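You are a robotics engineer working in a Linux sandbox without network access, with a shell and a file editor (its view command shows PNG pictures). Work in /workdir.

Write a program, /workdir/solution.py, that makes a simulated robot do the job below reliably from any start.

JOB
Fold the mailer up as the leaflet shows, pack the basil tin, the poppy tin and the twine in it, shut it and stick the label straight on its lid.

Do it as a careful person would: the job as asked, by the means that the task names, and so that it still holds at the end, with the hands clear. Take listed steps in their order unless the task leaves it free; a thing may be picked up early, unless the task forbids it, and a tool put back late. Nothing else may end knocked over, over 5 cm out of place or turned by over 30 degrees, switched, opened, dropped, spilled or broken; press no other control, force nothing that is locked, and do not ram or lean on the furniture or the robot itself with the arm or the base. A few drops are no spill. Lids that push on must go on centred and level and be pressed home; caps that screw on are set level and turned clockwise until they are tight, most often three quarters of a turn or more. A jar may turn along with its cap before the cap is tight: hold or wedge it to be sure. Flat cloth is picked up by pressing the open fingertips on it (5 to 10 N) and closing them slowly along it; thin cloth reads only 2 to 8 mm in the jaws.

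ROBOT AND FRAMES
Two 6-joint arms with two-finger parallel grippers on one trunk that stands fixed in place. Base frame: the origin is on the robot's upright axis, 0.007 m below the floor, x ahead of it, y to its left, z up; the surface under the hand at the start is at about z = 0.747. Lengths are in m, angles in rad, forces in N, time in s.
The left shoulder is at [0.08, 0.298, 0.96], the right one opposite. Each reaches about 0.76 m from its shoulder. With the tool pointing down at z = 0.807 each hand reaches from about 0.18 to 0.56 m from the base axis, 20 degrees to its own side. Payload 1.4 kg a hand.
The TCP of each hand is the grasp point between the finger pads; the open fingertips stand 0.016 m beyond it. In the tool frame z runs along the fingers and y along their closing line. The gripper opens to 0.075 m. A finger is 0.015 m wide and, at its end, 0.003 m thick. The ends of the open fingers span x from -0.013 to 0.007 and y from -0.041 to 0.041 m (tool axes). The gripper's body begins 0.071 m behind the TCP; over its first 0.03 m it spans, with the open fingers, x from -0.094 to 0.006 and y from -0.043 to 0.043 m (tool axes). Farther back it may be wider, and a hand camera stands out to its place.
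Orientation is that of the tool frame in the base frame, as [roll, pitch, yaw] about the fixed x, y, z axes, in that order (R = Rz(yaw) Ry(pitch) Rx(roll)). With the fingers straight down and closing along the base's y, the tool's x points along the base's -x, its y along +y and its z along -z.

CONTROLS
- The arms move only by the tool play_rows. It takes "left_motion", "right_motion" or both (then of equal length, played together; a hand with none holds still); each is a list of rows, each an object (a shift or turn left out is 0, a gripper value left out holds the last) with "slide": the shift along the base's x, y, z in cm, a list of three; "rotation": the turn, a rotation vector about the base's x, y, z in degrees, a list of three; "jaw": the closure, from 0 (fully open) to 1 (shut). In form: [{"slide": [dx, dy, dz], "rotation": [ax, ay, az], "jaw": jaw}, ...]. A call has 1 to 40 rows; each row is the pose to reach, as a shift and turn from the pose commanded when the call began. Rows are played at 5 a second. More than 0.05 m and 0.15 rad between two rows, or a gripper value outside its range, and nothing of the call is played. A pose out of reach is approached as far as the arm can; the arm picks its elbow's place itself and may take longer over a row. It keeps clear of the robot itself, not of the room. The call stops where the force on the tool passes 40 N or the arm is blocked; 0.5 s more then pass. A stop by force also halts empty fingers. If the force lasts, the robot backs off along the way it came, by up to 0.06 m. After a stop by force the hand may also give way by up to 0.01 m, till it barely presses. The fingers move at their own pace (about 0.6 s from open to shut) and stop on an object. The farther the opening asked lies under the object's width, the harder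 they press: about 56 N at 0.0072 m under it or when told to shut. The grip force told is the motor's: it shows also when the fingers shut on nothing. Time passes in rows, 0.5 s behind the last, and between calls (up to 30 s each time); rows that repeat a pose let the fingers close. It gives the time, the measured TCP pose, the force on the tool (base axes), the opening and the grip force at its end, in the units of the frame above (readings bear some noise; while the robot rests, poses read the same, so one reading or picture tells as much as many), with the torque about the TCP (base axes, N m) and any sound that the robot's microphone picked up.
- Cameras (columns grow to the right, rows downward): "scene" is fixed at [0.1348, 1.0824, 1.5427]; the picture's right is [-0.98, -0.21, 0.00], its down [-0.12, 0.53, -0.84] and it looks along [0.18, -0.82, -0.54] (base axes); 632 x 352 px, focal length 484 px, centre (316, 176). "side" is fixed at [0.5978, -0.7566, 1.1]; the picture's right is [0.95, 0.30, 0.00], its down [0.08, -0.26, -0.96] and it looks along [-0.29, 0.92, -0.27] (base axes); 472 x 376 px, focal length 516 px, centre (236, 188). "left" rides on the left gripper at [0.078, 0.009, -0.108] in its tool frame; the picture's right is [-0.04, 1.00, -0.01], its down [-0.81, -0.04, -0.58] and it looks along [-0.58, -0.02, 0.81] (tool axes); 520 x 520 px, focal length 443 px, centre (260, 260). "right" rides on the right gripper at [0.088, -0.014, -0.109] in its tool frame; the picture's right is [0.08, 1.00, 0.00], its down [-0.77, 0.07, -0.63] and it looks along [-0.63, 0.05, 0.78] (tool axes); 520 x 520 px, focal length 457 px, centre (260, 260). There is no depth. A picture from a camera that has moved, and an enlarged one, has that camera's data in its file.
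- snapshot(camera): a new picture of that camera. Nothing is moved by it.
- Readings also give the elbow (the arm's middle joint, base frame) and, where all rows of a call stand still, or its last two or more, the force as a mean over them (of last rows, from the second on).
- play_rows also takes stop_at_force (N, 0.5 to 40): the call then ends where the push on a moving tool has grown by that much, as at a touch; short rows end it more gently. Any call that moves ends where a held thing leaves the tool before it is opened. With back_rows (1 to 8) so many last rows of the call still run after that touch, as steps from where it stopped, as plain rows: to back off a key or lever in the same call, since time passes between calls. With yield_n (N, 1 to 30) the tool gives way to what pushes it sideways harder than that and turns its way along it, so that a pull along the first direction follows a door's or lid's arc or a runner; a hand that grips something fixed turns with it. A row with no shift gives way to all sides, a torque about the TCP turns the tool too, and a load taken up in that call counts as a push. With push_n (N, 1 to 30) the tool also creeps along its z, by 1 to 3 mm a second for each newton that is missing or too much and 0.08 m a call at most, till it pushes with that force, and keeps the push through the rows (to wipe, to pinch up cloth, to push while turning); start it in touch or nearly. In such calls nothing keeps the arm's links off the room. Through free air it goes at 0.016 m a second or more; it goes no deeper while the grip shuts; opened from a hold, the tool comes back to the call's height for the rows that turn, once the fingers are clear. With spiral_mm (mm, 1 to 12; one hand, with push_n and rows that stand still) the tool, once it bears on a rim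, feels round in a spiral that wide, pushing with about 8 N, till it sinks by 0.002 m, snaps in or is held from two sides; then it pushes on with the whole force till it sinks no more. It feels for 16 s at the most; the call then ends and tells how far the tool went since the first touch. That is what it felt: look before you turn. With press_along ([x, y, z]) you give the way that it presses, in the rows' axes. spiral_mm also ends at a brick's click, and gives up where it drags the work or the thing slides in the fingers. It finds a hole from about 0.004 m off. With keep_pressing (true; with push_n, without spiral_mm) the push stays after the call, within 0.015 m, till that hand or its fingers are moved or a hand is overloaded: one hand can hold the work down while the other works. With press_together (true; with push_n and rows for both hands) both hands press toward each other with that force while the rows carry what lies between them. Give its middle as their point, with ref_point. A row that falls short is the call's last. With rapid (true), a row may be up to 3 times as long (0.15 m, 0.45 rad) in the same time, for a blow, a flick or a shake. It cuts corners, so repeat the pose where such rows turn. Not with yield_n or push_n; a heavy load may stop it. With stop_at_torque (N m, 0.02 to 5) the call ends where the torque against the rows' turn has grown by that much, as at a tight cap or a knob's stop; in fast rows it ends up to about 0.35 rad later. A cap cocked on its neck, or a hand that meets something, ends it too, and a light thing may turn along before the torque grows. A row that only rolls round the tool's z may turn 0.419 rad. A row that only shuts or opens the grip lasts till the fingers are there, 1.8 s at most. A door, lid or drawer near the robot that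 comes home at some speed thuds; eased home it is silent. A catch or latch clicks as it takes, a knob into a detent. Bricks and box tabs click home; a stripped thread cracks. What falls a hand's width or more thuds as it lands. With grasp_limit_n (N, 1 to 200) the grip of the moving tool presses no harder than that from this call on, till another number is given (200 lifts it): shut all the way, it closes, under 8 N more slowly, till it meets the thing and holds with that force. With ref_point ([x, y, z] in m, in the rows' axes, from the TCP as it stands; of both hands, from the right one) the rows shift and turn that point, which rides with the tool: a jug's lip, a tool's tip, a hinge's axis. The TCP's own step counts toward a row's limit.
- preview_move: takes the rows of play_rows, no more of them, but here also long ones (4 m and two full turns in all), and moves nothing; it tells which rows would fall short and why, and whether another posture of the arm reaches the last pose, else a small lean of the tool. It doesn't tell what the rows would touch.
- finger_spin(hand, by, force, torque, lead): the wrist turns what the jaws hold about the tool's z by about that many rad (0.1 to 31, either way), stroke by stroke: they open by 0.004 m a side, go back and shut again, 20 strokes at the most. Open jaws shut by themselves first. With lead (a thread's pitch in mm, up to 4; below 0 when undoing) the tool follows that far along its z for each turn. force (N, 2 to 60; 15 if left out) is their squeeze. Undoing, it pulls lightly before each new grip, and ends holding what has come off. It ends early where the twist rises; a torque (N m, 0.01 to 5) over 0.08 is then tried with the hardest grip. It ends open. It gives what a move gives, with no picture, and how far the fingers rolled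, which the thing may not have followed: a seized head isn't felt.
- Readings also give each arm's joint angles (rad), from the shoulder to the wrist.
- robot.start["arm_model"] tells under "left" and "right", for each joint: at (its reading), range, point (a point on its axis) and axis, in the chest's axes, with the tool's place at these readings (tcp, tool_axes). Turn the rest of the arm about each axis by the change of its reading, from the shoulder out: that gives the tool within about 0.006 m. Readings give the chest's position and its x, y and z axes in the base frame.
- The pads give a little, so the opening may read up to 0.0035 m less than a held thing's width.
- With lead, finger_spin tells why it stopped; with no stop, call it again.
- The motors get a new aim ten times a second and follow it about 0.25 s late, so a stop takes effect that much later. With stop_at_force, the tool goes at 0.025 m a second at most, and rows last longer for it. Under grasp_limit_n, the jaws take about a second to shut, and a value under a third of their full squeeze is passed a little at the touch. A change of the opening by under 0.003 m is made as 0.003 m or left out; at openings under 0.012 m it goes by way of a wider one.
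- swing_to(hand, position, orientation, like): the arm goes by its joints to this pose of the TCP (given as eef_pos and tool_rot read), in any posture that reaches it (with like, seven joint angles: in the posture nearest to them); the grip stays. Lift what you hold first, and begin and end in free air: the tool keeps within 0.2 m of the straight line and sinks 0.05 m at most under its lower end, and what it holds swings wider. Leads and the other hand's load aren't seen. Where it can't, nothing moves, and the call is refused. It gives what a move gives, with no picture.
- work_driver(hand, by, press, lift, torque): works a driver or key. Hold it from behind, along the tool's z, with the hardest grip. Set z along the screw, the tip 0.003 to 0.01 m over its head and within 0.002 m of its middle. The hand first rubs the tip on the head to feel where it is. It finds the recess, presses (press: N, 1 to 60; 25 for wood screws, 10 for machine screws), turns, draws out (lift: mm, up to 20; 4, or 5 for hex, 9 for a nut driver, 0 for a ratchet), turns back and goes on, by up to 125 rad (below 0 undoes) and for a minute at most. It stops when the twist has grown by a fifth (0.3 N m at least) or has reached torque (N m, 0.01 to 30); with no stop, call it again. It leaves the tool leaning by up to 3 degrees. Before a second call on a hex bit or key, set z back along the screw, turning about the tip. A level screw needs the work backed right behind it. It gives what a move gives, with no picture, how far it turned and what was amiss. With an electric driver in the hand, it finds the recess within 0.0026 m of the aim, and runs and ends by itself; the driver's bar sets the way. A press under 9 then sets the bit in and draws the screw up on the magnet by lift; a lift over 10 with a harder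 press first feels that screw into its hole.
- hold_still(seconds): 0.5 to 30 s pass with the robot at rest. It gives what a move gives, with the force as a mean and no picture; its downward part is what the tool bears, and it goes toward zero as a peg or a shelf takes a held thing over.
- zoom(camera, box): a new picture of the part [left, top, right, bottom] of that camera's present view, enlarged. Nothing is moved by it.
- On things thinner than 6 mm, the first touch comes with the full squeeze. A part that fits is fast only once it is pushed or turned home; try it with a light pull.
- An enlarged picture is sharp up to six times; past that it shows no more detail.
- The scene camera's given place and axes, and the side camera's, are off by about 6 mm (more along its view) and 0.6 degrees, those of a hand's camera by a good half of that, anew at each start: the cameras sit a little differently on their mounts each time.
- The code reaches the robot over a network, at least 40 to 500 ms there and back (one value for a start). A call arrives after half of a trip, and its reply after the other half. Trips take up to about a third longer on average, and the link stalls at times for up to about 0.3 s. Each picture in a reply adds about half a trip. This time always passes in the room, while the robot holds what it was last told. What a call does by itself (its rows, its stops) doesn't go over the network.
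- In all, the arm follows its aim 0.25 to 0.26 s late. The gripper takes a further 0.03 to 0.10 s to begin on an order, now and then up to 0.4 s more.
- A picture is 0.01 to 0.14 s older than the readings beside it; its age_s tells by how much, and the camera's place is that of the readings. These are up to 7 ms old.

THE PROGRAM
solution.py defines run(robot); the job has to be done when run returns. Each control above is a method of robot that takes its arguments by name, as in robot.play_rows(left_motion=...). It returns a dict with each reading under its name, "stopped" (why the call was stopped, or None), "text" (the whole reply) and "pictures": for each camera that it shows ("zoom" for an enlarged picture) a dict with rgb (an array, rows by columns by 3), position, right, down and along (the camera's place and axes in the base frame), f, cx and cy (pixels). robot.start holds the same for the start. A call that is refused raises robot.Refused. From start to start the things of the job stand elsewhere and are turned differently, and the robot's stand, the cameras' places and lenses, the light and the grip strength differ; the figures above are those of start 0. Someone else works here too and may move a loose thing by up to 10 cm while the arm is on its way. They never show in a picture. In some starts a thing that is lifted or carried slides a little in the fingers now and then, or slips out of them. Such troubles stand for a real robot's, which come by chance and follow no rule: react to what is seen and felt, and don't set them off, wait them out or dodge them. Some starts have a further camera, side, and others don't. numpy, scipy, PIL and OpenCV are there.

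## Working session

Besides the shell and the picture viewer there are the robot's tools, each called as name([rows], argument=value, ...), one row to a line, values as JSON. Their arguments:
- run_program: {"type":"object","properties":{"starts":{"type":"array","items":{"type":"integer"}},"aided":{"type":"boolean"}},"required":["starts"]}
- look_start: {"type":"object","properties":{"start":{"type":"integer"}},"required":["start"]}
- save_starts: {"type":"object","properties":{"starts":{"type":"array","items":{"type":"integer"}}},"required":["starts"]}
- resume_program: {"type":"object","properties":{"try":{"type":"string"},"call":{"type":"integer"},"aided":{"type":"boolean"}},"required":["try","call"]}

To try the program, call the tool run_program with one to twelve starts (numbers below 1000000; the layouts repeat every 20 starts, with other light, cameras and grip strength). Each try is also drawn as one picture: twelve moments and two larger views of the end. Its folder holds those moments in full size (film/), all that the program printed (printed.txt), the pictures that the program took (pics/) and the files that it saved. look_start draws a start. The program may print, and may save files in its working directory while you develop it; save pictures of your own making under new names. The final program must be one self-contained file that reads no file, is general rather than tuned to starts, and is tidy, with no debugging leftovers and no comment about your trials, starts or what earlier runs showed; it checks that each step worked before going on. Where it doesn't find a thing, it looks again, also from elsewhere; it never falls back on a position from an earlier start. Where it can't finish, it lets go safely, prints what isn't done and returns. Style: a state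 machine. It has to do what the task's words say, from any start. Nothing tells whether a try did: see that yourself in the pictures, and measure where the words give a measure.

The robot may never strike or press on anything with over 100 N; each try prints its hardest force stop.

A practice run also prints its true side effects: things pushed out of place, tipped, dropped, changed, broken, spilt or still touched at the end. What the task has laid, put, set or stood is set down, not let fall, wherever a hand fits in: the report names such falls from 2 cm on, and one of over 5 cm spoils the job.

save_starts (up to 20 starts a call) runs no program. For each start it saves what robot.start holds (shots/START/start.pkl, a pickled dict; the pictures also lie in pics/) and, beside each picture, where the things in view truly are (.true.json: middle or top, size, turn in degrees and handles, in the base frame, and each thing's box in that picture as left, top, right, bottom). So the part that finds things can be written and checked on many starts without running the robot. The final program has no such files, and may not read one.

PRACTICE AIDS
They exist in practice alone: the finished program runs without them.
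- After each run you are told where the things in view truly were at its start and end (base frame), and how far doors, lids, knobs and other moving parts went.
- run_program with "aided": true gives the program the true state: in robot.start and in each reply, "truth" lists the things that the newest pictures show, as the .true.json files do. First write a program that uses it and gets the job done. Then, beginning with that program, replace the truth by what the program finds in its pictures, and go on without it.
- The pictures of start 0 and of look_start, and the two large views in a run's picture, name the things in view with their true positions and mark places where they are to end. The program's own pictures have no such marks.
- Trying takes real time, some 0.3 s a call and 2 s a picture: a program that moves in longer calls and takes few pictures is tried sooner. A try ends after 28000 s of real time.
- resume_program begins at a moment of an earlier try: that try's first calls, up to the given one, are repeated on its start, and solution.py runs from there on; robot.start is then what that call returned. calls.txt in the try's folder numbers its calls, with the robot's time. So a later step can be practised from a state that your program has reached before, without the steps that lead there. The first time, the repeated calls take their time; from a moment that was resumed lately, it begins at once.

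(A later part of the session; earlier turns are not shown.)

```bash
cd /workdir && cat src/d_arm.py src/e_site.py
```

```text
# -------------------------------------------------------------------- arms

OPEN = 75.0
TIP = pose(16 * Z)


class Trouble(Exception):
    """A step did not work."""


def pointing(fingers, camera):
    """Hand orientation from the way the fingers point and the side on which the camera stands out."""
    z = unit(np.asarray(fingers, float))
    y = unit(np.cross(z, camera))
    return np.array([np.cross(y, z), y, z]).T


@lru_cache(None)
def hand_shape(gap):
    """Balls (x, y, z, radius) that outline a hand, in the frame of its fingertips."""
    balls = []
    for back in (0, 8, 15, 22, 32, 42, 50, 57, 69):
        reach = np.interp(back, (0, 22, 42, 57), (7, 29, 55, 94))
        thick = np.interp(back, (0, 27, 69), (1.6, 6.5, 23.7))
        balls += [(x, s * (gap / 2 + y), -back, 0) for x in np.linspace(6.5, -reach, 2 + back // 12)
                  for y in (0, thick) for s in (1, -1)]
    balls += [(x, y, -92, 12) for x in np.linspace(-82, -6, 5) for y in np.linspace(-31, 31, 4)]
    balls += [(-44, 0, z, 33) for z in (-125, -150)] + [(-44, 0, -182, 42)]
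    return np.array(balls + [(x, 0, -124, 8) for x in (10, 30, 50)] + [(85, 0, -124, 25)])


class Arm:
    """One arm: what it was told, what it reads, and where its fingertips truly are."""

    # Errors of the readings: base pose, joint zeros, sag per torque, joint scale, camera mount, lens.
    BASE, ZERO, SAG, SCALE, MOUNT, LENS = (slice(6 * k, 6 * k + 6) for k in range(6))
    SPREAD = np.r_[15, 15, 15, 0.015, 0.015, 0.02, 0.01, 0.02, 0.02, 0.05, 0.03, 0.06,
                   1e-6, 0.001, 0.001, 0.01, 0.008, 1e-6, [0.005] * 6, 3, 3, 3, [0.005] * 3, 0.008, 0.004, 0.004]
    PLAY = vec(3.5, 2.0, 1.2, 1.1, 2.2, 1.3) / 1000
    STIFFNESS = vec(80, 80, 80, 10, 10, 10)
    MIDDLE = vec(0, 0.8, 1.5, 0.6, 0, 0)

    def __init__(self, side, start):
        self.side, self.sign = side, 1 if side == "left" else -1
        self.chain = Chain(start["arm_model"][side], np.array(start["chest position"]))
        self.errors = np.zeros(len(self.SPREAD))
        self.friction, self.bias = vec(6.5, 27, 16, 18, 17, 15) / 1000, vec(0, -4.5, -1.5, 0, 0, 0) / 1000
        self.aim = self.read_pose(start)
        self.way, self.gap_aim = np.zeros(6), 1000 * start[side + "_finger_gap"]
        self.push, self.turned, self.carrying, self.taken_at = np.zeros(3), None, [], None
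        self.update(start)
        picture = Picture(start["pictures"][side])
        self.mount, self.lens = inv(self.read @ TIP) @ picture.told, (picture.f, picture.centre)
        self.goal, self.sights, self.fingers = self.tip, [], []

    def read_pose(self, reply):
        turn = Rotation.from_euler("xyz", reply[self.side + "_tool_rot"]).as_matrix()
        return pose(1000 * np.array(reply[self.side + "_eef_pos"]), turn)

    def update(self, reply):
        self.read = self.read_pose(reply)
        self.q = self.chain.joints(reply[self.side + "_joint angles"])
        finer = self.chain.inverse(self.read)
        if np.abs(finer - self.q).max() < 0.01:
            self.q = finer
        self.lag = self.chain.inverse(self.aim) - self.q
        self.slack = np.clip((self.lag - self.bias) / self.friction, -1, 1)
        self.gap = 1000 * reply[self.side + "_finger_gap"]
        self.force = np.array(reply[self.side + "_ft_force"])

    def joint_errors(self, q, slack, errors):
        return (errors[self.ZERO] + errors[self.SAG] * self.chain.load(q) + errors[self.SCALE] * (q - self.MIDDLE)
                - self.PLAY * slack)

    def tip_at(self, q, slack, errors):
        true = self.chain.forward(q + self.joint_errors(q, slack, errors))
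        return self.base_error(errors) @ true @ TIP

    def base_error(self, errors):
        return pose(self.chain.base) @ nudge(errors[self.BASE]) @ pose(-self.chain.base)

    @property
    def tip(self):
        return self.tip_at(self.q, self.slack, self.errors)

    def joints_for(self, tip):
        """The readings at which the fingertips truly stand at this pose."""
        true = self.chain.inverse(inv(self.base_error(self.errors)) @ tip @ inv(TIP))
        return true - self.joint_errors(true - self.errors[self.ZERO], 0, self.errors)

    def margin(self, tip):
        return self.chain.margin(self.joints_for(tip))

    def joints_near(self, tip):
        """The same, but clear of the joints' stops: where need be the hand turns a little about its fingertips."""
        def misfit(q):
            T = self.tip_at(q, 0, self.errors)
            return np.r_[(T - tip)[:3, 3], 15 * rot_log(T[:3, :3] @ tip[:3, :3].T)]

        q, bounds = self.joints_for(tip), (self.chain.low + 0.08, self.chain.high - 0.08)
        if self.chain.margin(q) < 0.08:
            q = least_squares(misfit, np.clip(q, *bounds), lambda q: np.vstack([self.levers(q), 15 * self.chain.jacobian(q)[3:]]),
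                              bounds, "dogbox", xtol=1e-4, max_nfev=60).x
            if np.any(apart(self.tip_at(q, 0, self.errors), tip) > vec(3, 0.5)):
                raise Trouble(f"the {self.side} arm can't reach {tip[:3, 3].round()}")
        return q

    def balls(self, q, gap):
        """Middles and radii of balls that outline the hand, what it carries and the forearm."""
        (*_, elbow, wrist, centre, _), (*_, pitch, swing, _) = self.chain.frames(q)[1:]
        hand = np.vstack([hand_shape(round(self.gap if self.carrying else gap)), *self.carrying])
        links = np.vstack([np.linspace(wrist, elbow, 7), centre - 45 * swing, centre - 74 * swing, wrist + 10 * pitch, wrist - 10 * pitch])
        return (np.vstack([apply(self.tip_at(q, 0, self.errors), hand[:, :3]), apply(self.base_error(self.errors), links)]),
                np.r_[hand[:, 3], 42, [36] * 6, 38, 38, 40, 40])

    def drag(self, q):
        """How far each moving joint trails its aim."""
        return self.friction + vec(0, 0.002 * (abs(self.chain.load(q)[1]) - 9), 0, 0, 0, 0)

    def levers(self, q):
        J = self.chain.jacobian(q)
        return J[:3] + np.cross(J[3:].T, TIP[2, 3] * J[3:, 5]).T

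    def bend(self, q):
        """Matrix of how far (rad) the joints yield to a newton on the fingertips."""
        return (self.levers(q) / self.STIFFNESS).T / 1000

    def lead(self, q, way, push):
        """The aim that brings the joints to q against their friction and play, with the fingertips pushing."""
        return q + way * (self.drag(q) + self.PLAY) + self.bias + self.bend(q) @ push

    def give(self):
        """Matrix of how far (mm) the fingertips yield to a newton."""
        return self.levers(self.q) @ self.bend(self.q)

    def short(self):
        """What is left (mm) of the way to the goal."""
        return (self.goal - self.tip)[:3, 3]

    def place_camera(self, picture):
        """Corrects a picture's pose and lens by what is known of this arm's errors."""
        picture.pose = self.tip @ inv(self.read @ TIP) @ picture.told @ nudge(self.errors[self.MOUNT])
        zoom, *shift = self.errors[self.LENS]
        picture.f, picture.centre = picture.f * (1 + zoom), picture.centre + picture.f * np.array(shift)

    def pixel_misfit(self, matches, camera, errors):
        points, pixels, normals = matches
        local, (zoom, *shift), (f, centre) = apply(inv(camera), points), errors[self.LENS], self.lens
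        return np.sum((centre + f * ((1 + zoom) * local[:, :2] / local[:, 2:] + shift) - pixels) * normals, 1)

    def add_sight(self, matches, camera):
        """Keeps matches between known points and pixels, allowing for a little unmodelled error at each pose."""
        matches = [column[::len(column) // 100 + 1] for column in matches]
        r = self.pixel_misfit(matches, camera, self.errors)
        J = np.array([self.pixel_misfit(matches, camera @ nudge(v), self.errors) - r
                      for v in np.diag(np.repeat([0.5, 0.0015], 3))]).T
        noise = np.diag(0.7 ** 2 + 2 * r ** 2) + J @ J.T
        self.sights.append((self.q, self.slack, matches, np.linalg.inv(np.linalg.cholesky(noise))))

    def calibrate(self):
        def misfit(errors):
            mount = self.mount @ nudge(errors[self.MOUNT])
            return np.concatenate(
                [self.pixel_misfit(matches, mount, errors) for matches in self.fingers]
                + [white @ self.pixel_misfit(matches, self.tip_at(q, slack, errors) @ mount, errors)
                   for q, slack, matches, white in self.sights])

        self.errors, _ = gauss_newton(misfit, self.errors, self.SPREAD, 2, 50)
        self.errors, _ = gauss_newton(misfit, self.errors, self.SPREAD, 1, 3)
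        self.goal = self.tip


class Body:
    """Both arms and the cameras."""

    def __init__(self, robot):
        self.robot = robot
        self.left, self.right = self.arms = Arm("left", robot.start), Arm("right", robot.start)
        self.card_green = {"left": 0.3, "right": 0.3, "scene": 0.3}
        self.scene_error = np.eye(4)
        self.scene_view = Picture(robot.snapshot(camera="scene")["pictures"]["scene"])
        self.heard, self.resting = "", False

    def note(self, reply):
        for arm in self.arms:
            arm.update(reply)
        self.heard += " ".join(re.findall("heard:.*", reply["text"]))
        self.resting = False

    def play(self, aims, **options):
        """Plays lists of (joint aim, gap), one for each arm that moves, as rows."""
        steps = [{arm: (arm.chain.forward(np.clip(q, arm.chain.low + 0.01, arm.chain.high - 0.01)), gap)
                  for arm, (q, gap) in zip(aims, step)} for step in zip(*aims.values())]
        while steps:
            rows = [{arm: (arm.aim, arm.gap_aim) for arm in aims}]
            for ends in steps:
                last = rows[-1]
                parts = 1 + int(max(max(np.divide(apart(last[arm][0], ends[arm][0]), (49, 0.147))) for arm in aims))
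                rows += [{arm: (blend(last[arm][0], end, (k + 1) / parts), gap) for arm, (end, gap) in ends.items()}
                         for k in range(parts)]
            chunk, steps = rows[1:41], rows[41:]
            motions = {arm.side + "_motion": [
                {"slide": ((T[:3, 3] - arm.aim[:3, 3]) / 10).tolist(),
                 "rotation": np.degrees(rot_log(T[:3, :3] @ arm.aim[:3, :3].T)).tolist(),
                 "jaw": float(np.clip(1 - gap / OPEN, 0, 1))} for T, gap in (row[arm] for row in chunk)] for arm in aims}
            reply = self.robot.play_rows(**motions, **options)
            ended = reply["stopped"] or re.search(rf"would meet|out of reach[^(]*\b{len(chunk)}\b", reply["text"])
            for arm in aims:
                arm.aim, arm.gap_aim = (arm.read_pose(reply), chunk[-1][arm][1]) if ended else chunk[-1][arm]
            self.note(reply)
            if ended:
                self.regain()
            slipped = re.search(r"row (\d+).*left the tool", reply["text"])
            if slipped and not any(arm.carrying for arm in aims):
                steps = rows[int(slipped[1]) + 1:] or (rows[-1:] if len(chunk) > 1 else [])
            elif reply["stopped"] or ended and any(apart(arm.read, chunk[-1][arm][0])[0] > 35 and not arm.push.any() for arm in aims):
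                for arm in aims:
                    arm.goal, arm.push, arm.turned = arm.tip, np.zeros(3), None
                    arm.carrying = [] if slipped else arm.carrying
                raise Trouble(f"a move ended early: {reply['stopped'] or 'out of reach'}")

    def regain(self):
        """After a call that ended early the commanded poses are unknown; a swing to a given pose settles each."""
        for arm in self.arms:
            try:
                self.note(self.robot.swing_to(hand=arm.side, position=(arm.aim[:3, 3] / 1000).tolist(),
                                              orientation=Rotation.from_matrix(arm.aim[:3, :3]).as_euler("xyz").tolist()))
            except self.robot.Refused as e:
                print('regain refused', e)
                arm.aim = arm.read

    def move(self, paths, speed=60.0, **options):
        """Moves one or both arms in step. A waypoint gives any of: fingertip pose, gap, force to push with."""
        aims = {arm: [] for arm in paths}
        last = {arm: [arm.gap_aim, arm.push, arm.goal] for arm in paths}
        turned = {arm: arm.q - arm.PLAY * arm.slack if arm.turned is None else arm.turned for arm in paths}
        ways = {arm: arm.way for arm in paths}
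        for step in zip(*paths.values()):
            ends, count = {arm: list(last[arm]) for arm in paths}, 1
            for arm, waypoint in zip(paths, step):
                for part in waypoint if isinstance(waypoint, tuple) else [waypoint]:
                    ends[arm][np.ndim(part)] = part
                (gap0, push0, T0), (gap, push, T) = last[arm], ends[arm]
                change = (*apart(T0, T), abs(gap - gap0), np.linalg.norm(push - push0))
                count = max(count, 1 + int(max(change / vec(speed / 5, min(0.13, speed / 500), 20, speed / 20))))
            for arm in paths:
                (gap0, push0, T0), (gap, push, T) = last[arm], ends[arm]
                for t in np.arange(1, count + 1) / count:
                    q = arm.joints_near(blend(T0, T, t))
                    moved = np.abs(q - turned[arm]) > 0.002
                    ways[arm] = np.where(moved, np.sign(q - turned[arm]), ways[arm])
                    turned[arm] = np.where(moved, q, turned[arm])
                    if T is T0:
                        strain = arm.bend(q) @ (push - push0)
                        ways[arm] = np.where(np.abs(strain) > arm.friction, np.sign(strain), ways[arm])
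                    aims[arm].append((arm.lead(q, ways[arm], push0 + t * (push - push0)), gap0 + t * (gap - gap0)))
            last = ends
        for arm in paths:
            (_, arm.push, arm.goal), arm.way, arm.turned = last[arm], ways[arm], turned[arm]
        self.play(aims, **options)

    def settle(self, *arms, tolerance=1.2, tries=3):
        """Takes out what friction left of the last move; for hands in free air."""
        for _ in range(tries):
            aims = {}
            for arm in arms:
                if apart(arm.tip, arm.goal)[0] > tolerance:
                    q = arm.joints_near(arm.goal)
                    short = q - (arm.q - arm.PLAY * arm.slack)
                    back = short * arm.way < -0.003
                    arm.way = np.where(back, -arm.way, arm.way)
                    aims[arm] = [(np.where(back, arm.lead(q, arm.way, arm.push), arm.q + arm.lag + short), arm.gap_aim)] * 2
            if not aims:
                return
            self.play(aims)

    def look(self, arm):
        """A picture from a hand's camera, once the arms have come to rest."""
        if not self.resting:
            self.note(self.robot.hold_still(seconds=0.7))
            self.resting = True
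        data = self.robot.snapshot(camera=arm.side)["pictures"][arm.side]
        picture = Picture(data, self.card_green[arm.side])
        arm.place_camera(picture)
        return picture

    def overview(self, points=None):
        """A picture from the scene camera, enlarged about the given points."""
        self.scene_view.pose = self.scene_view.told @ self.scene_error
        if points is None:
            data = self.robot.snapshot(camera="scene")["pictures"]["scene"]
        else:
            pixels = self.scene_view.project(points).reshape(-1, 2)
            low = np.clip(pixels.min(0) - 4, 0, self.scene_view.size - 30)
            high = np.clip(pixels.max(0) + 4, low + 30, self.scene_view.size)
            data = self.robot.zoom(camera="scene", box=[int(v) for v in (*low, *high)])["pictures"]["zoom"]
        picture = Picture(data, self.card_green["scene"])
        picture.pose = picture.told @ self.scene_error
        return picture


# ------------------------------------------------------------ hand placing

class Site:
    """Hand poses about a frame, written for the left hand and mirrored for the right one."""

    def __init__(self, frame, arm):
        self.frame, self.mirror = frame, vec(1, arm.sign, 1)

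    def __call__(self, point, attitude, gap=0.0, finger=None):
        """Waypoint with the fingertips' middle at the point, or the tip of the finger that lies toward `finger`."""
        R = pointing(*(self.mirror * way for way in attitude))
        aside = 0 if finger is None else np.sign(R[:, 1] @ (self.mirror * finger)) * gap / 2
        return self.frame @ pose(self.mirror * point - aside * R[:, 1], R), gap

    def force(self, *newtons):
        return (self.frame[:3, :3] @ (self.mirror * newtons),)


def lean(ahead, inward, camera):
    """Attitude of fingers that point down, leaning by so many degrees ahead and toward the other arm."""
    return vec(np.tan(np.radians(ahead)), -np.tan(np.radians(inward)), -1), camera


def bulge(attitude, way, length):
    """How far the shut fingers stand out from their tips' middle in a direction, over so much of their length."""
    outline = [(x, y * (1.6 + 0.18 * back), -back) for back in (0, length) for x in (6.5, -7 - back) for y in (1, -1)]
    return (np.array(outline) @ pointing(*attitude).T @ way).max()


def bearing(degrees):
    """Camera side that is turned outward from the robot's side by so much."""
    return rot(Z, -degrees) @ -X


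def box_distance(points, low, high):
    beyond = np.maximum(np.subtract(low, points), np.subtract(points, high))
    return np.linalg.norm(np.maximum(beyond, 0), axis=-1) + np.minimum(beyond.max(-1), 0)


def feeder_distance(label, points):
    """Distance from the feeder, and from the end of the label that stands out over it."""
    local = apply(inv(label), points)
    return np.minimum(box_distance(local, (-20, -61, -99), (101, 61, 2)), box_distance(local, (-43, -31, -2), (0, 31, 2)))


def zone_distance(zones, point):
    """Distance along the table from the nearest of the zones, each given by points that span it."""
    return -max(cv2.pointPolygonTest(cv2.convexHull(zone[:, :2].astype(np.float32)), point[:2].tolist(), True)
                for zone in zones)


def swung(panel, degrees, point):
    """Where a point of the flat blank gets to when its panel alone is folded."""
    return apply(hinge(*PANELS[panel][1:3], degrees), point)


class Good:
    """A tin or the twine: an upright drum."""

    def __init__(self, top, radius):
        self.top, self.radius = top, radius

    def distance(self, points):
        return np.maximum(np.hypot(*(points - self.top).T[:2]) - self.radius, points[:, 2] - self.top[2])


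class Workplace(Body):
    """What is known of the things on the table, and moves that keep clear of them."""

    def __init__(self, robot):
        super().__init__(robot)
        self.mailer, self.feeder, self.goods = None, None, {}
        self.folds, self.measured, self.fixed = dict.fromkeys(PANELS, 0.0), dict.fromkeys(PANELS, 0.0), set()

    @property
    def table(self):
        return self.mailer[2, 3] - CARD / 2

    def other(self, arm):
        return self.left if arm is self.right else self.right

    def site(self, arm, offset=0 * Z):
        return Site(pose(offset) @ self.mailer @ pose(1.0 * Z), arm)

    def rest(self, arm):
        return pose((250, arm.sign * 430, 985), pointing((0.1, 0.1 * arm.sign, -1), (-1, -0.6 * arm.sign, 0))), OPEN

    def gauge(self, arm, *ignored):
        """A function that tells how much room (mm) the arm has at given joint angles and gap."""
        card, idle = cKDTree(card_points(self.mailer, self.folds)), self.other(arm)
        middles, sizes = idle.balls(idle.q, idle.gap)
        obstacles = {"card": lambda points: card.query(points, distance_upper_bound=90)[0] - CARD,
                     "stand": lambda points: box_distance(points, (-200, -440, 0), (170, 440, 850)),
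                     "arm": lambda points: (cdist(points, middles) - sizes).min(1) - 15,
                     **{name: good.distance for name, good in self.goods.items()}}
        if self.feeder is not None:
            obstacles["feeder"] = lambda points: feeder_distance(self.feeder, points)

        def room(q, gap):
            points, radii = arm.balls(q, gap)
            distances = [distance(points) for name, distance in obstacles.items() if name not in ignored]
            return (np.array(distances + [points[:, 2] - self.table + 20 * (radii == 0)]) - radii).min()

        return room

    def ease(self, arm, waypoints, room):
        """The least room at these waypoints, with the joints' stops counted in; below zero they can't be used."""
        joints = [(arm.joints_for(tip), gap) for tip, gap in waypoints]
        return min(min(200 * (arm.chain.margin(q) - 0.05), room(q, gap)) for q, gap in joints)

    def travel(self, arm, waypoint, speed=200):
        """Takes a hand through free air, by the shortest of a few routes that keeps clear of everything."""
        (goal, gap), room = waypoint, self.gauge(arm)
        if np.allclose(goal, arm.goal) and gap == arm.gap_aim:
            return

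        def detours(tip):
            ways = -70 * tip[:3, 2], 70 * Z, 150 * Z - 40 * X, vec(-20, 110 * arm.sign, 70)
            return [[]] + [[arm.joints_for(T)] for T in (pose(way) @ tip for way in ways) if arm.margin(T) > 0]

        ends = [arm.joints_near(arm.goal), arm.joints_near(goal)]
        middles = [[], [arm.joints_for(self.rest(arm)[0])]]
        routes = [np.array(ends[:1] + sum(stops, []) + ends[1:])
                  for stops in product(detours(arm.goal), middles, detours(goal))]
        first, last, best = room(ends[0], arm.gap), room(ends[1], gap), (-np.inf, None)
        for stops in sorted(routes, key=lambda route: np.abs(np.diff(route, axis=0)).sum()):
            joints = np.vstack([np.linspace(a, b, 2 + int(np.abs((b - a) * (2, 2, 1.5, 1, 1, 1)).max() / 0.11))[1:]
                                for a, b in zip(stops, stops[1:])])
            gaps, steps = np.linspace(arm.gap_aim, gap, len(joints) + 1)[1:], np.arange(len(joints))
            wanted = np.minimum(first + 2 * steps, last + 2 * steps[::-1]).clip(max=20) - 2
            spare = min(room(q, g) - least for q, g, least in zip(joints, gaps, wanted))
            if spare > best[0] + 1:
                best = spare, [(arm.tip_at(q, 0, arm.errors), g) for q, g in zip(joints[:-1], gaps)]
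            if spare >= 0:
                break
        self.trace(f'{arm.side} travel spare {best[0]:.0f} ends {first:.0f} {last:.0f}', best[0] < 0 or last < 2)
        if best[0] < -14:
            raise Trouble(f"the {arm.side} hand has no free way to {goal[:3, 3].round()}")
        self.move({arm: best[1] + [waypoint]}, speed)

    def view(self, arm, point, distance, turned=0):
        """Takes a picture of a point from above, with the camera's bearing as near to the given one as there is room."""
        room, options = self.gauge(arm), []
        toward = unit((arm.chain.base - point) * (1, 1, 0))
        for slant, side in product((10, 22, 35, 48), (0, 45, -45, 90, -90)):
            up = Z * np.cos(np.radians(slant)) + toward * np.sin(np.radians(slant))
            R = pointing(-up, rot(Z, -arm.sign * side) @ toward) @ rot(Y, 24)
            waypoint = pose(point + distance * up - R @ (85, 0, -124), R), arm.gap_aim if arm.carrying else OPEN
            options.append((min(15, self.ease(arm, [waypoint], room)) - slant / 10 - abs(side - turned) / 45, waypoint))
        self.travel(arm, max(options, key=lambda option: option[0])[1])
        return self.look(arm)
```

```bash
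cd /workdir && cat src/f_job.py src/i_main.py src/b_model.py
```

```text
# ---------------------------------------------------------- finding things

# Views of the blank: fingertip place, lean ahead and inward, camera bearing, gap.
CALIBRATION_VIEWS = [((30, 80, 170), 10, 0, 0, OPEN), ((40, 90, 130), 0, 0, 0, 0), ((30, 130, 80), 0, 45, 70, 0),
                     ((60, 130, 70), 10, 35, -40, OPEN), ((0, 120, 70), 0, 0, -60, 0), ((-40, 110, 60), 0, 0, 90, 0),
                     ((-40, 40, 70), 25, 20, 40, 0), ((130, 100, 80), 35, 10, 20, 0), ((150, 90, 90), 0, 15, 120, 0),
                     ((40, 110, 80), -25, 35, 120, 0)]
GOODS = "basil tin", "poppy tin", "twine"
# How the sides and the lid stand where they have not stayed shut.
SPRUNG_OPEN = [{side + " outer": 52, side + " top": 30, side + " inner": 74} for side in ("left", "right")] + [{"lid": 48, "flap": 60}]


class Seeing(Workplace):
    def clear_view(self):
        """Takes the hands to where they hide least of the table from the scene camera."""
        table = np.array(list(product(range(220, 620, 30), range(-260, 320, 30), [742])))

        def waiting(arm):
            places = [hinge(arm.chain.base, Z, arm.sign * degrees) @ self.rest(arm)[0] for degrees in (0, 45, -70)]
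            return min(places, key=lambda T: self.scene_view.hidden(table, arm.balls(arm.joints_for(T), OPEN)).sum())

        self.move({arm: [self.rest(arm), waiting(arm)] for arm in self.arms}, 200)

    def find_mailer(self):
        self.clear_view()
        self.mailer, score = find_blank(self.overview(), 742.0)
        picture = self.overview(apply(self.mailer, 1.15 * BLANK_RIM[0]))
        picture.card_green = self.card_green["scene"] = card_green_at(picture, self.mailer)
        sight = sight_blank(picture, inv(self.mailer) @ picture.pose, 30, 0.03)
        if not sight or sight[3] < 0.3:
            self.mailer = None
            raise Trouble("the mailer is not to be seen")
        (points, pixels, normals), share = sight[2:]

        def level(v):
            return self.mailer @ pose(v[:3], rotvec(v[3] * Z))

        def misfit(v):
            return np.sum((picture.project(apply(level(v), points), picture.told @ nudge(v[4:])) - pixels) * normals, 1)

        spread = np.r_[50, 50, 15, 0.2, [4] * 3, [0.007] * 3]
        v, _ = gauss_newton(misfit, np.zeros(10), spread, 3, 100)
        v, _ = gauss_newton(misfit, v, spread, 3)
        self.mailer, self.scene_error = level(v), nudge(v[4:])
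        self.trace(f'scene {score:.2f} {share:.2f} {len(points)}')

    def calibrate(self, arm, views):
        """Learns the errors of an arm's readings from pictures of the flat blank."""
        out = []
        for point, ahead, inward, side, gap in views:
            waypoint = self.site(arm)(point, lean(ahead, inward, bearing(side)), gap)
            if self.ease(arm, [waypoint], self.gauge(arm)) < 8:
                out += ['-']
                continue
            self.travel(arm, waypoint)
            picture = self.look(arm)
            if not arm.sights:
                picture.card_green = self.card_green[arm.side] = card_green_at(picture, self.mailer)
            if len(arm.fingers) < 4:
                arm.fingers.append(finger_edges(picture, arm.mount @ nudge(arm.errors[arm.MOUNT]), arm.gap))
            sight = sight_blank(picture, inv(self.mailer) @ picture.pose)
            if sight and sight[3] > 0.5:
                points, pixels, normals = sight[2]
                arm.add_sight((apply(self.mailer, points), pixels, normals), self.mailer @ sight[0])
                arm.calibrate()
            out += ['%.1f' % apart(self.mailer @ sight[0] @ inv(arm.mount @ nudge(arm.errors[arm.MOUNT])), arm.tip)[0] if sight and sight[3] > 0.5 else 'x']
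        self.trace(arm.side[0] + ' cal ' + ' '.join(out))

    def find_things(self, attempt):
        self.find_mailer()
        self.travel(self.left, self.rest(self.left))
        self.calibrate(self.right, CALIBRATION_VIEWS[:2])
        self.find_feeder()
        self.calibrate(self.right, CALIBRATION_VIEWS[2:8])
        self.travel(self.right, self.rest(self.right))
        self.calibrate(self.left, CALIBRATION_VIEWS[:8])
        self.find_goods()

    def outlook(self, arm):
        return self.site(arm)((-60, 150, 185), lean(17, 8, Y), OPEN)

    def measure(self, pictures, doubting=False):
        """Fits the mailer's place and folds to the pictures; a fold that was worked on may have come out any way."""
        loose = [name for name in PANELS if name not in self.fixed and (doubting or self.folds[name] != self.measured[name])]
        guesses = [self.folds] + [self.measured] * bool(loose)
        guesses += [{**self.folds, **sprung} for sprung in SPRUNG_OPEN if set(sprung) <= set(loose)]
        views = [CardView(picture, self.arms) for picture in pictures]
        mailer, folds, share = fit_shape(views, self.mailer, guesses, loose, self.fixed)
        self.fitted(pictures, mailer, folds, share)
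        if share > 0.4:
            self.mailer, self.measured = mailer, dict(folds)
            self.folds.update(folds)
        return share

    def survey(self):
        """Measures the mailer, if need be more than once; hands that hold nothing go where they see it well."""
        share = 1
        for _ in range(3):
            expected, doubting = self.mailer, share < 0.55
            for arm in sorted(self.arms, key=lambda arm: -self.ease(arm, [self.outlook(arm)], self.gauge(arm))):
                if not arm.push.any() and not arm.carrying:
                    self.travel(arm, self.outlook(arm))
            pictures = [self.look(arm) for arm in self.arms]
            if doubting:
                pictures.append(self.overview(card_points(self.mailer, self.folds)[:, None] + np.outer((-100, 100), X + Y)))
            share = self.measure(pictures, doubting)
            if share > (0.4 if doubting else 0.55) and apart(expected, self.mailer)[0] < 40:
                return
        raise Trouble("the mailer can't be made out")

    def label_in(self, picture, guess=None):
        """The pose of the label on its feeder, or None."""
        if guess is None:
            guess = find_label(TopView(picture, self.arms, self.table + 75, 3.0))
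        label = None if guess is None else fit_label(picture, self.arms, guess, vec(12, 12, 4, 0.02, 0.02, 0.1))
        return None if label is None else pose(label[:3, 3], rot(Z, yaw_of(label)))

    def goods_in(self, picture):
        view = TopView(picture, self.arms, self.table + 20, 1.0)
        return {name: Good(*drum) for name, drum in {**find_tins(view), **find_twine(view)}.items()}

    def find_feeder(self):
        """Looks for the label where it was last seen, then all over the right of the table."""
        places = [] if self.feeder is None else [(self.feeder[:3, 3], 240)]
        places += [(vec(x, y, self.table + 75), 360) for x, y in ((480, -290), (400, -420), (640, -420), (640, -180), (340, -200))]
        for place, distance in places:
            label = self.label_in(self.view(self.right, place, distance))
            if label is not None:
                self.feeder = label
                return
        raise Trouble("the label is not to be seen")

    def find_goods(self, names=GOODS):
        for x, y in (480, 280), (320, 300), (640, 330), (470, 480), (600, 120), (400, 40), (280, 480), (620, 520), (250, 130):
            self.goods.update(self.goods_in(self.view(self.left, vec(x, y, self.table), 420)))
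            if all(name in self.goods for name in names):
                return
        raise Trouble("not to be seen: " + ", ".join(name for name in names if name not in self.goods))


# ------------------------------------------------------- the state machine

# The room that the left hand needs beside the mailer, and that which has to be free of the feeder at each station.
LEFT_ROOM = np.array([(-120, 0, 0), (-120, 255, 0), (-35, 293, 0), (35, 293, 0), (270, 243, 0), (270, 0, 0)])
RIGHT_ROOM = {"walls": [(-125, 0), (-125, -268), (68, -268), (68, -170), (225, -155), (280, -95), (280, 0)],
              "left": [(-125, 0), (-125, -268), (68, -268), (68, -165), (110, -160), (175, -150),
                       (235, -95), (235, 0)],
              "right": [(-140, 0), (-140, -378), (92, -378), (92, -245), (142, -245), (142, 0)]}


class Step(Enum):
    FIND = "finding the things"
    CLEAR = "making room beside the blank"
    SQUARE = "laying the blank square"
    LIFT = "lifting the lid off the table"
    FRONT = "raising the front wall"
    BACK = "raising the back wall"
    RIGHT_EARS = "folding the right ears in"
    LEFT_EARS = "folding the left ears in"
    LEFT_SIDE = "closing the left side"
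    RIGHT_SIDE = "closing the right side"
    BASIL = "packing the basil tin"
    POPPY = "packing the poppy tin"
    TWINE = "packing the twine"
    WING = "folding the lid's right wing in"
    FLAP = "folding the lid's left wing and its flap in"
    SHUT = "shutting the lid"
    LABEL = "sticking the label on"
    RUB = "pressing the label down"
    DONE = "done"


class Job(Packing):
    def __init__(self, robot):
        super().__init__(robot)
        self.stations, self.mishaps = None, (Trouble, robot.Refused)
        self.squared = self.labelled = self.rubbed = False

    def choose_stations(self):
        """Where the mailer is to lie for raising its walls, for the work on its right side, and for all the rest."""
        x, y, z = self.mailer[:3, 3]
        feeder = apply(self.feeder, surface([(-43, -30), (-20, -60), (100, -60), (100, 60), (-20, 60), (-43, 30)], 6))

        def nearest(name, wish, ahead, turning):
            def cost(station):
                crowding = within(RIGHT_ROOM[name], apply(inv(station), feeder)).sum()
                return 12 * crowding + abs(station[1, 3] - wish) + turning * abs(yaw_of(station))

            return min((pose((ahead(side), side, z), rot(Z, yaw)) for side, yaw in product(range(-20, 131, 5), range(0, -16, -3))),
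                       key=cost)

        walls = nearest("walls", np.clip(y, -15, 20), lambda side: np.clip(x - abs(side - y) / 2, 332, 355), 12)
        left = nearest("left", min(walls[1, 3], 20), lambda side: 400, 30)
        self.stations = {"walls": walls, "left": left, "right": nearest("right", left[1, 3], lambda side: 396, 6)}

    def find(self, attempt):
        self.find_things(attempt)
        self.choose_stations()

    def zones(self):
        """Outlines on the table that the blank and the left hand will pass over."""
        card = np.vstack([apply(mailer, BLANK_RIM[0][::10]) for mailer in (self.mailer, self.stations["walls"])])
        return [card] + [apply(station, LEFT_ROOM) for station in self.stations.values()]

    def in_the_way(self):
        names = [name for name, good in self.goods.items() if zone_distance(self.zones(), good.top) < good.radius]
        return sorted(names, key=lambda name: -self.best_grip(name, self.foot(name), (20, 45))[0])

    def square(self, attempt):
        self.bring(self.stations["walls"])
        for arm in self.arms:
            self.travel(self.other(arm), self.rest(self.other(arm)))
            self.calibrate(arm, CALIBRATION_VIEWS[1:])
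        self.squared = True

    def ears_in(self, side):
        return min(self.folds[side + " front ear"], self.folds[side + " back ear"]) >= EAR_IN

    def plan(self):
        """For each step: what does it, what shows that it is done, and how often it may be tried."""
        left, right, folds = self.left, self.right, self.folds
        return {
            Step.FIND: (self.find, lambda: self.stations, 3),
            Step.CLEAR: (lambda _: self.park(self.in_the_way()[0], self.zones()), lambda: not self.in_the_way(), 8),
            Step.SQUARE: (self.square, lambda: self.squared, 5),
            Step.FRONT: (self.raise_front, lambda: folds["front"] > 82, 8),
            Step.LIFT: (self.lift_back, lambda: folds["back"] > 22, 9),
            Step.BACK: (self.raise_back, lambda: folds["back"] > 65, 4),
            Step.LEFT_EARS: (lambda _: self.fold_ears(left), lambda: self.ears_in("left"), 4),
            Step.RIGHT_EARS: (lambda _: self.fold_ears(right), lambda: self.ears_in("right"), 4),
            Step.LEFT_SIDE: (lambda _: self.close_side(left), lambda: "left inner" in self.fixed, 4),
            Step.RIGHT_SIDE: (lambda _: self.close_side(right), lambda: "right inner" in self.fixed, 4),
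            **{step: (lambda _, name=name: self.pack(name), partial(self.packed, name), 5)
               for step, name in zip((Step.BASIL, Step.POPPY, Step.TWINE), GOODS)},
            Step.WING: (self.bend_right_wing, lambda: folds["right wing"] > 80, 2),
            Step.FLAP: (self.bend_flap, lambda: folds["flap"] > 35, 3),
            Step.SHUT: (self.shut_lid, lambda: folds["back"] + folds["lid"] > 174, 4),
            Step.LABEL: (self.stick_label, lambda: self.labelled, 3),
            Step.RUB: (self.rub_label, lambda: self.rubbed, 3),
        }

    def let_go(self):
        """Stops pressing, puts back what is carried, opens the fingers and draws them back."""
        for arm in self.arms:
            with suppress(*self.mishaps):
                if arm.carrying:
                    self.travel(arm, (pose(60 * Z) @ arm.taken_at, 0.0), 120)
                    self.move({arm: [arm.taken_at]}, 40)
            with suppress(*self.mishaps):
                arm.carrying = []
                self.move({arm: [0 * Z, min(OPEN, arm.gap + 16)]})
        for arm in self.arms + self.arms[:1]:
            with suppress(*self.mishaps):
                self.travel(arm, self.rest(arm))

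    def run(self, step=Step.FIND):
        steps, attempts = list(Step), Counter()
        while step is not Step.DONE:
            act, done, limit = self.plan()[step]
            if done():
                step = steps[steps.index(step) + 1]
            elif attempts[step] == limit:
                print("Not done:", "; ".join(later.value for later in steps[steps.index(step):-1]))
                break
            else:
                self.checkpoint(step, attempts[step])
                try:
                    act(attempts[step])
                    if step is not Step.FIND and step is not Step.CLEAR:
                        self.survey()
                except self.mishaps as trouble:
                    print(f"Trouble in {step.value}: {trouble}")
                    self.let_go()
                    with suppress(*self.mishaps):
                        if self.stations:
                            self.survey()
                attempts[step] += 1
        self.let_go()


def run(robot):
    Job(robot).run()
# ------------------------------------------------------- the mailer's shape
# Mailer frame: origin in the middle of the floor panel, x toward the lid, y to the left; mm.

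CARD = 3.0


def mirrored(half):
    return half + [(x, -y) for x, y in half[::-1] if y]


def mailer_panels():
    """Each panel's parent, a point and the axis of its crease, and its outline in the flat blank."""
    panels = {
        "floor": (None, 54 * X, Y, mirrored([(-54, 103.3), (54, 103.3)])),
        "front": ("floor", -54 * X, Y, mirrored([(-97.7, 0), (-99.2, 5.5), (-103.2, 9.5), (-108.7, 11),
                                                  (-108.7, 101.6), (-54, 101.6)])),
        "back": ("floor", 54 * X, -Y, mirrored([(54, 101.6), (109.5, 101.6)])),
        "lid": ("back", 108.8 * X, -Y, mirrored([(109.5, 93.6), (214.5, 93.6)])),
        "flap": ("lid", 213 * X, -Y, mirrored([(214.5, 88.4), (241.5, 88.4), (249.9, 86.7), (257.1, 82),
                                               (261.8, 74.8), (263.5, 66.4)])),
    }
    ear = [(57.3, 101.6), (57.3, 146.3), (62.3, 151.3), (90.8, 151.3), (105.2, 126.5), (106.8, 101.6)]
    wing = [(111.8, 93.6), (113.2, 100), (117.5, 108.5), (124, 116.5), (133, 124), (144, 131.8), (156.3, 139.3),
            (191.7, 139.3), (207.8, 93.6)]
    for side, s in (("left", 1), ("right", -1)):
        for name, parent, crease, outline in (
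                ("front ear", "front", 100, [(-x, y) for x, y in ear]),
                ("back ear", "back", 100, ear),
                ("outer", "floor", 103.3, [(-55.5, 103.3), (-55.5, 159.8), (55.5, 159.8), (55.5, 103.3)]),
                ("top", side + " outer", 158.3, [(-51.5, 159.8), (-51.5, 165.1), (51.5, 165.1), (51.5, 159.8)]),
                ("inner", side + " top", 165.1, [(-51.5, 165.1), (-48.8, 219.3), (48.8, 219.3), (51.5, 165.1)]),
                ("wing", "lid", 92.3, wing)):
            panels[f"{side} {name}"] = (parent, s * crease * Y, s * X, [(x, s * y) for x, y in outline])
    return panels


PANELS = mailer_panels()


def panel_poses(folds):
    """Pose of each panel in the mailer frame, from the fold angles in degrees; the floor's is its tipping back."""
    poses = {}
    for name, (parent, point, axis, _) in PANELS.items():
        poses[name] = poses.get(parent, np.eye(4)) @ hinge(point, axis, folds.get(name, 0))
    return poses


def within(outline, points):
    """Which of the points lie inside the polygon."""
    x, y = points[..., 0], points[..., 1]
    inside = np.zeros(x.shape, bool)
    for (x0, y0), (x1, y1) in zip(outline, np.roll(outline, -1, 0)):
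        if y0 != y1:
            inside ^= ((y0 > y) != (y1 > y)) & (x < x0 + (y - y0) * (x1 - x0) / (y1 - y0))
    return inside


def on_blank(points):
    return np.any([within(panel[3], points) for panel in PANELS.values()], axis=0)


def rim(outline, step):
    """Points along a polygon, with their outward normals."""
    points, normals = [], []
    corners = np.c_[np.array(outline, float), np.zeros(len(outline))]
    for a, b in zip(corners, np.roll(corners, -1, 0)):
        count = max(1, round(np.linalg.norm(b - a) / step))
        normal = unit(np.cross(b - a, Z))
        if within(outline, (a + b) / 2 + 0.1 * normal):
            normal = -normal
        points += [a + (b - a) * (k + 0.5) / count for k in range(count)]
        normals += [normal] * count
    return np.array(points), np.array(normals)


def panel_rims(step):
    """Points along all the panels' rims: with their outward normals, their panels' numbers and whether the card is cut there."""
    parts = []
    for number, panel in enumerate(PANELS.values()):
        points, normals = rim(panel[3], step)
        joined = on_blank(points + 0.5 * normals) | on_blank(points + 3 * normals)
        parts.append((points, normals, np.full(len(points), number), ~joined))
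    return [np.concatenate(column) for column in zip(*parts)]


def surface(outline, step):
    """Points that cover a polygon."""
    low, high = np.min(outline, 0), np.max(outline, 0)
    grid = np.array([(x, y, 0) for x, y in product(*map(np.arange, low + step / 2, high, (step, step)))])
    return np.vstack([grid[within(outline, grid)], rim(outline, step)[0]])


SURFACES = {name: surface(panel[3], 6) for name, panel in PANELS.items()}


def card_points(mailer, folds):
    return np.vstack([apply(mailer @ T, SURFACES[name]) for name, T in panel_poses(folds).items()])
```

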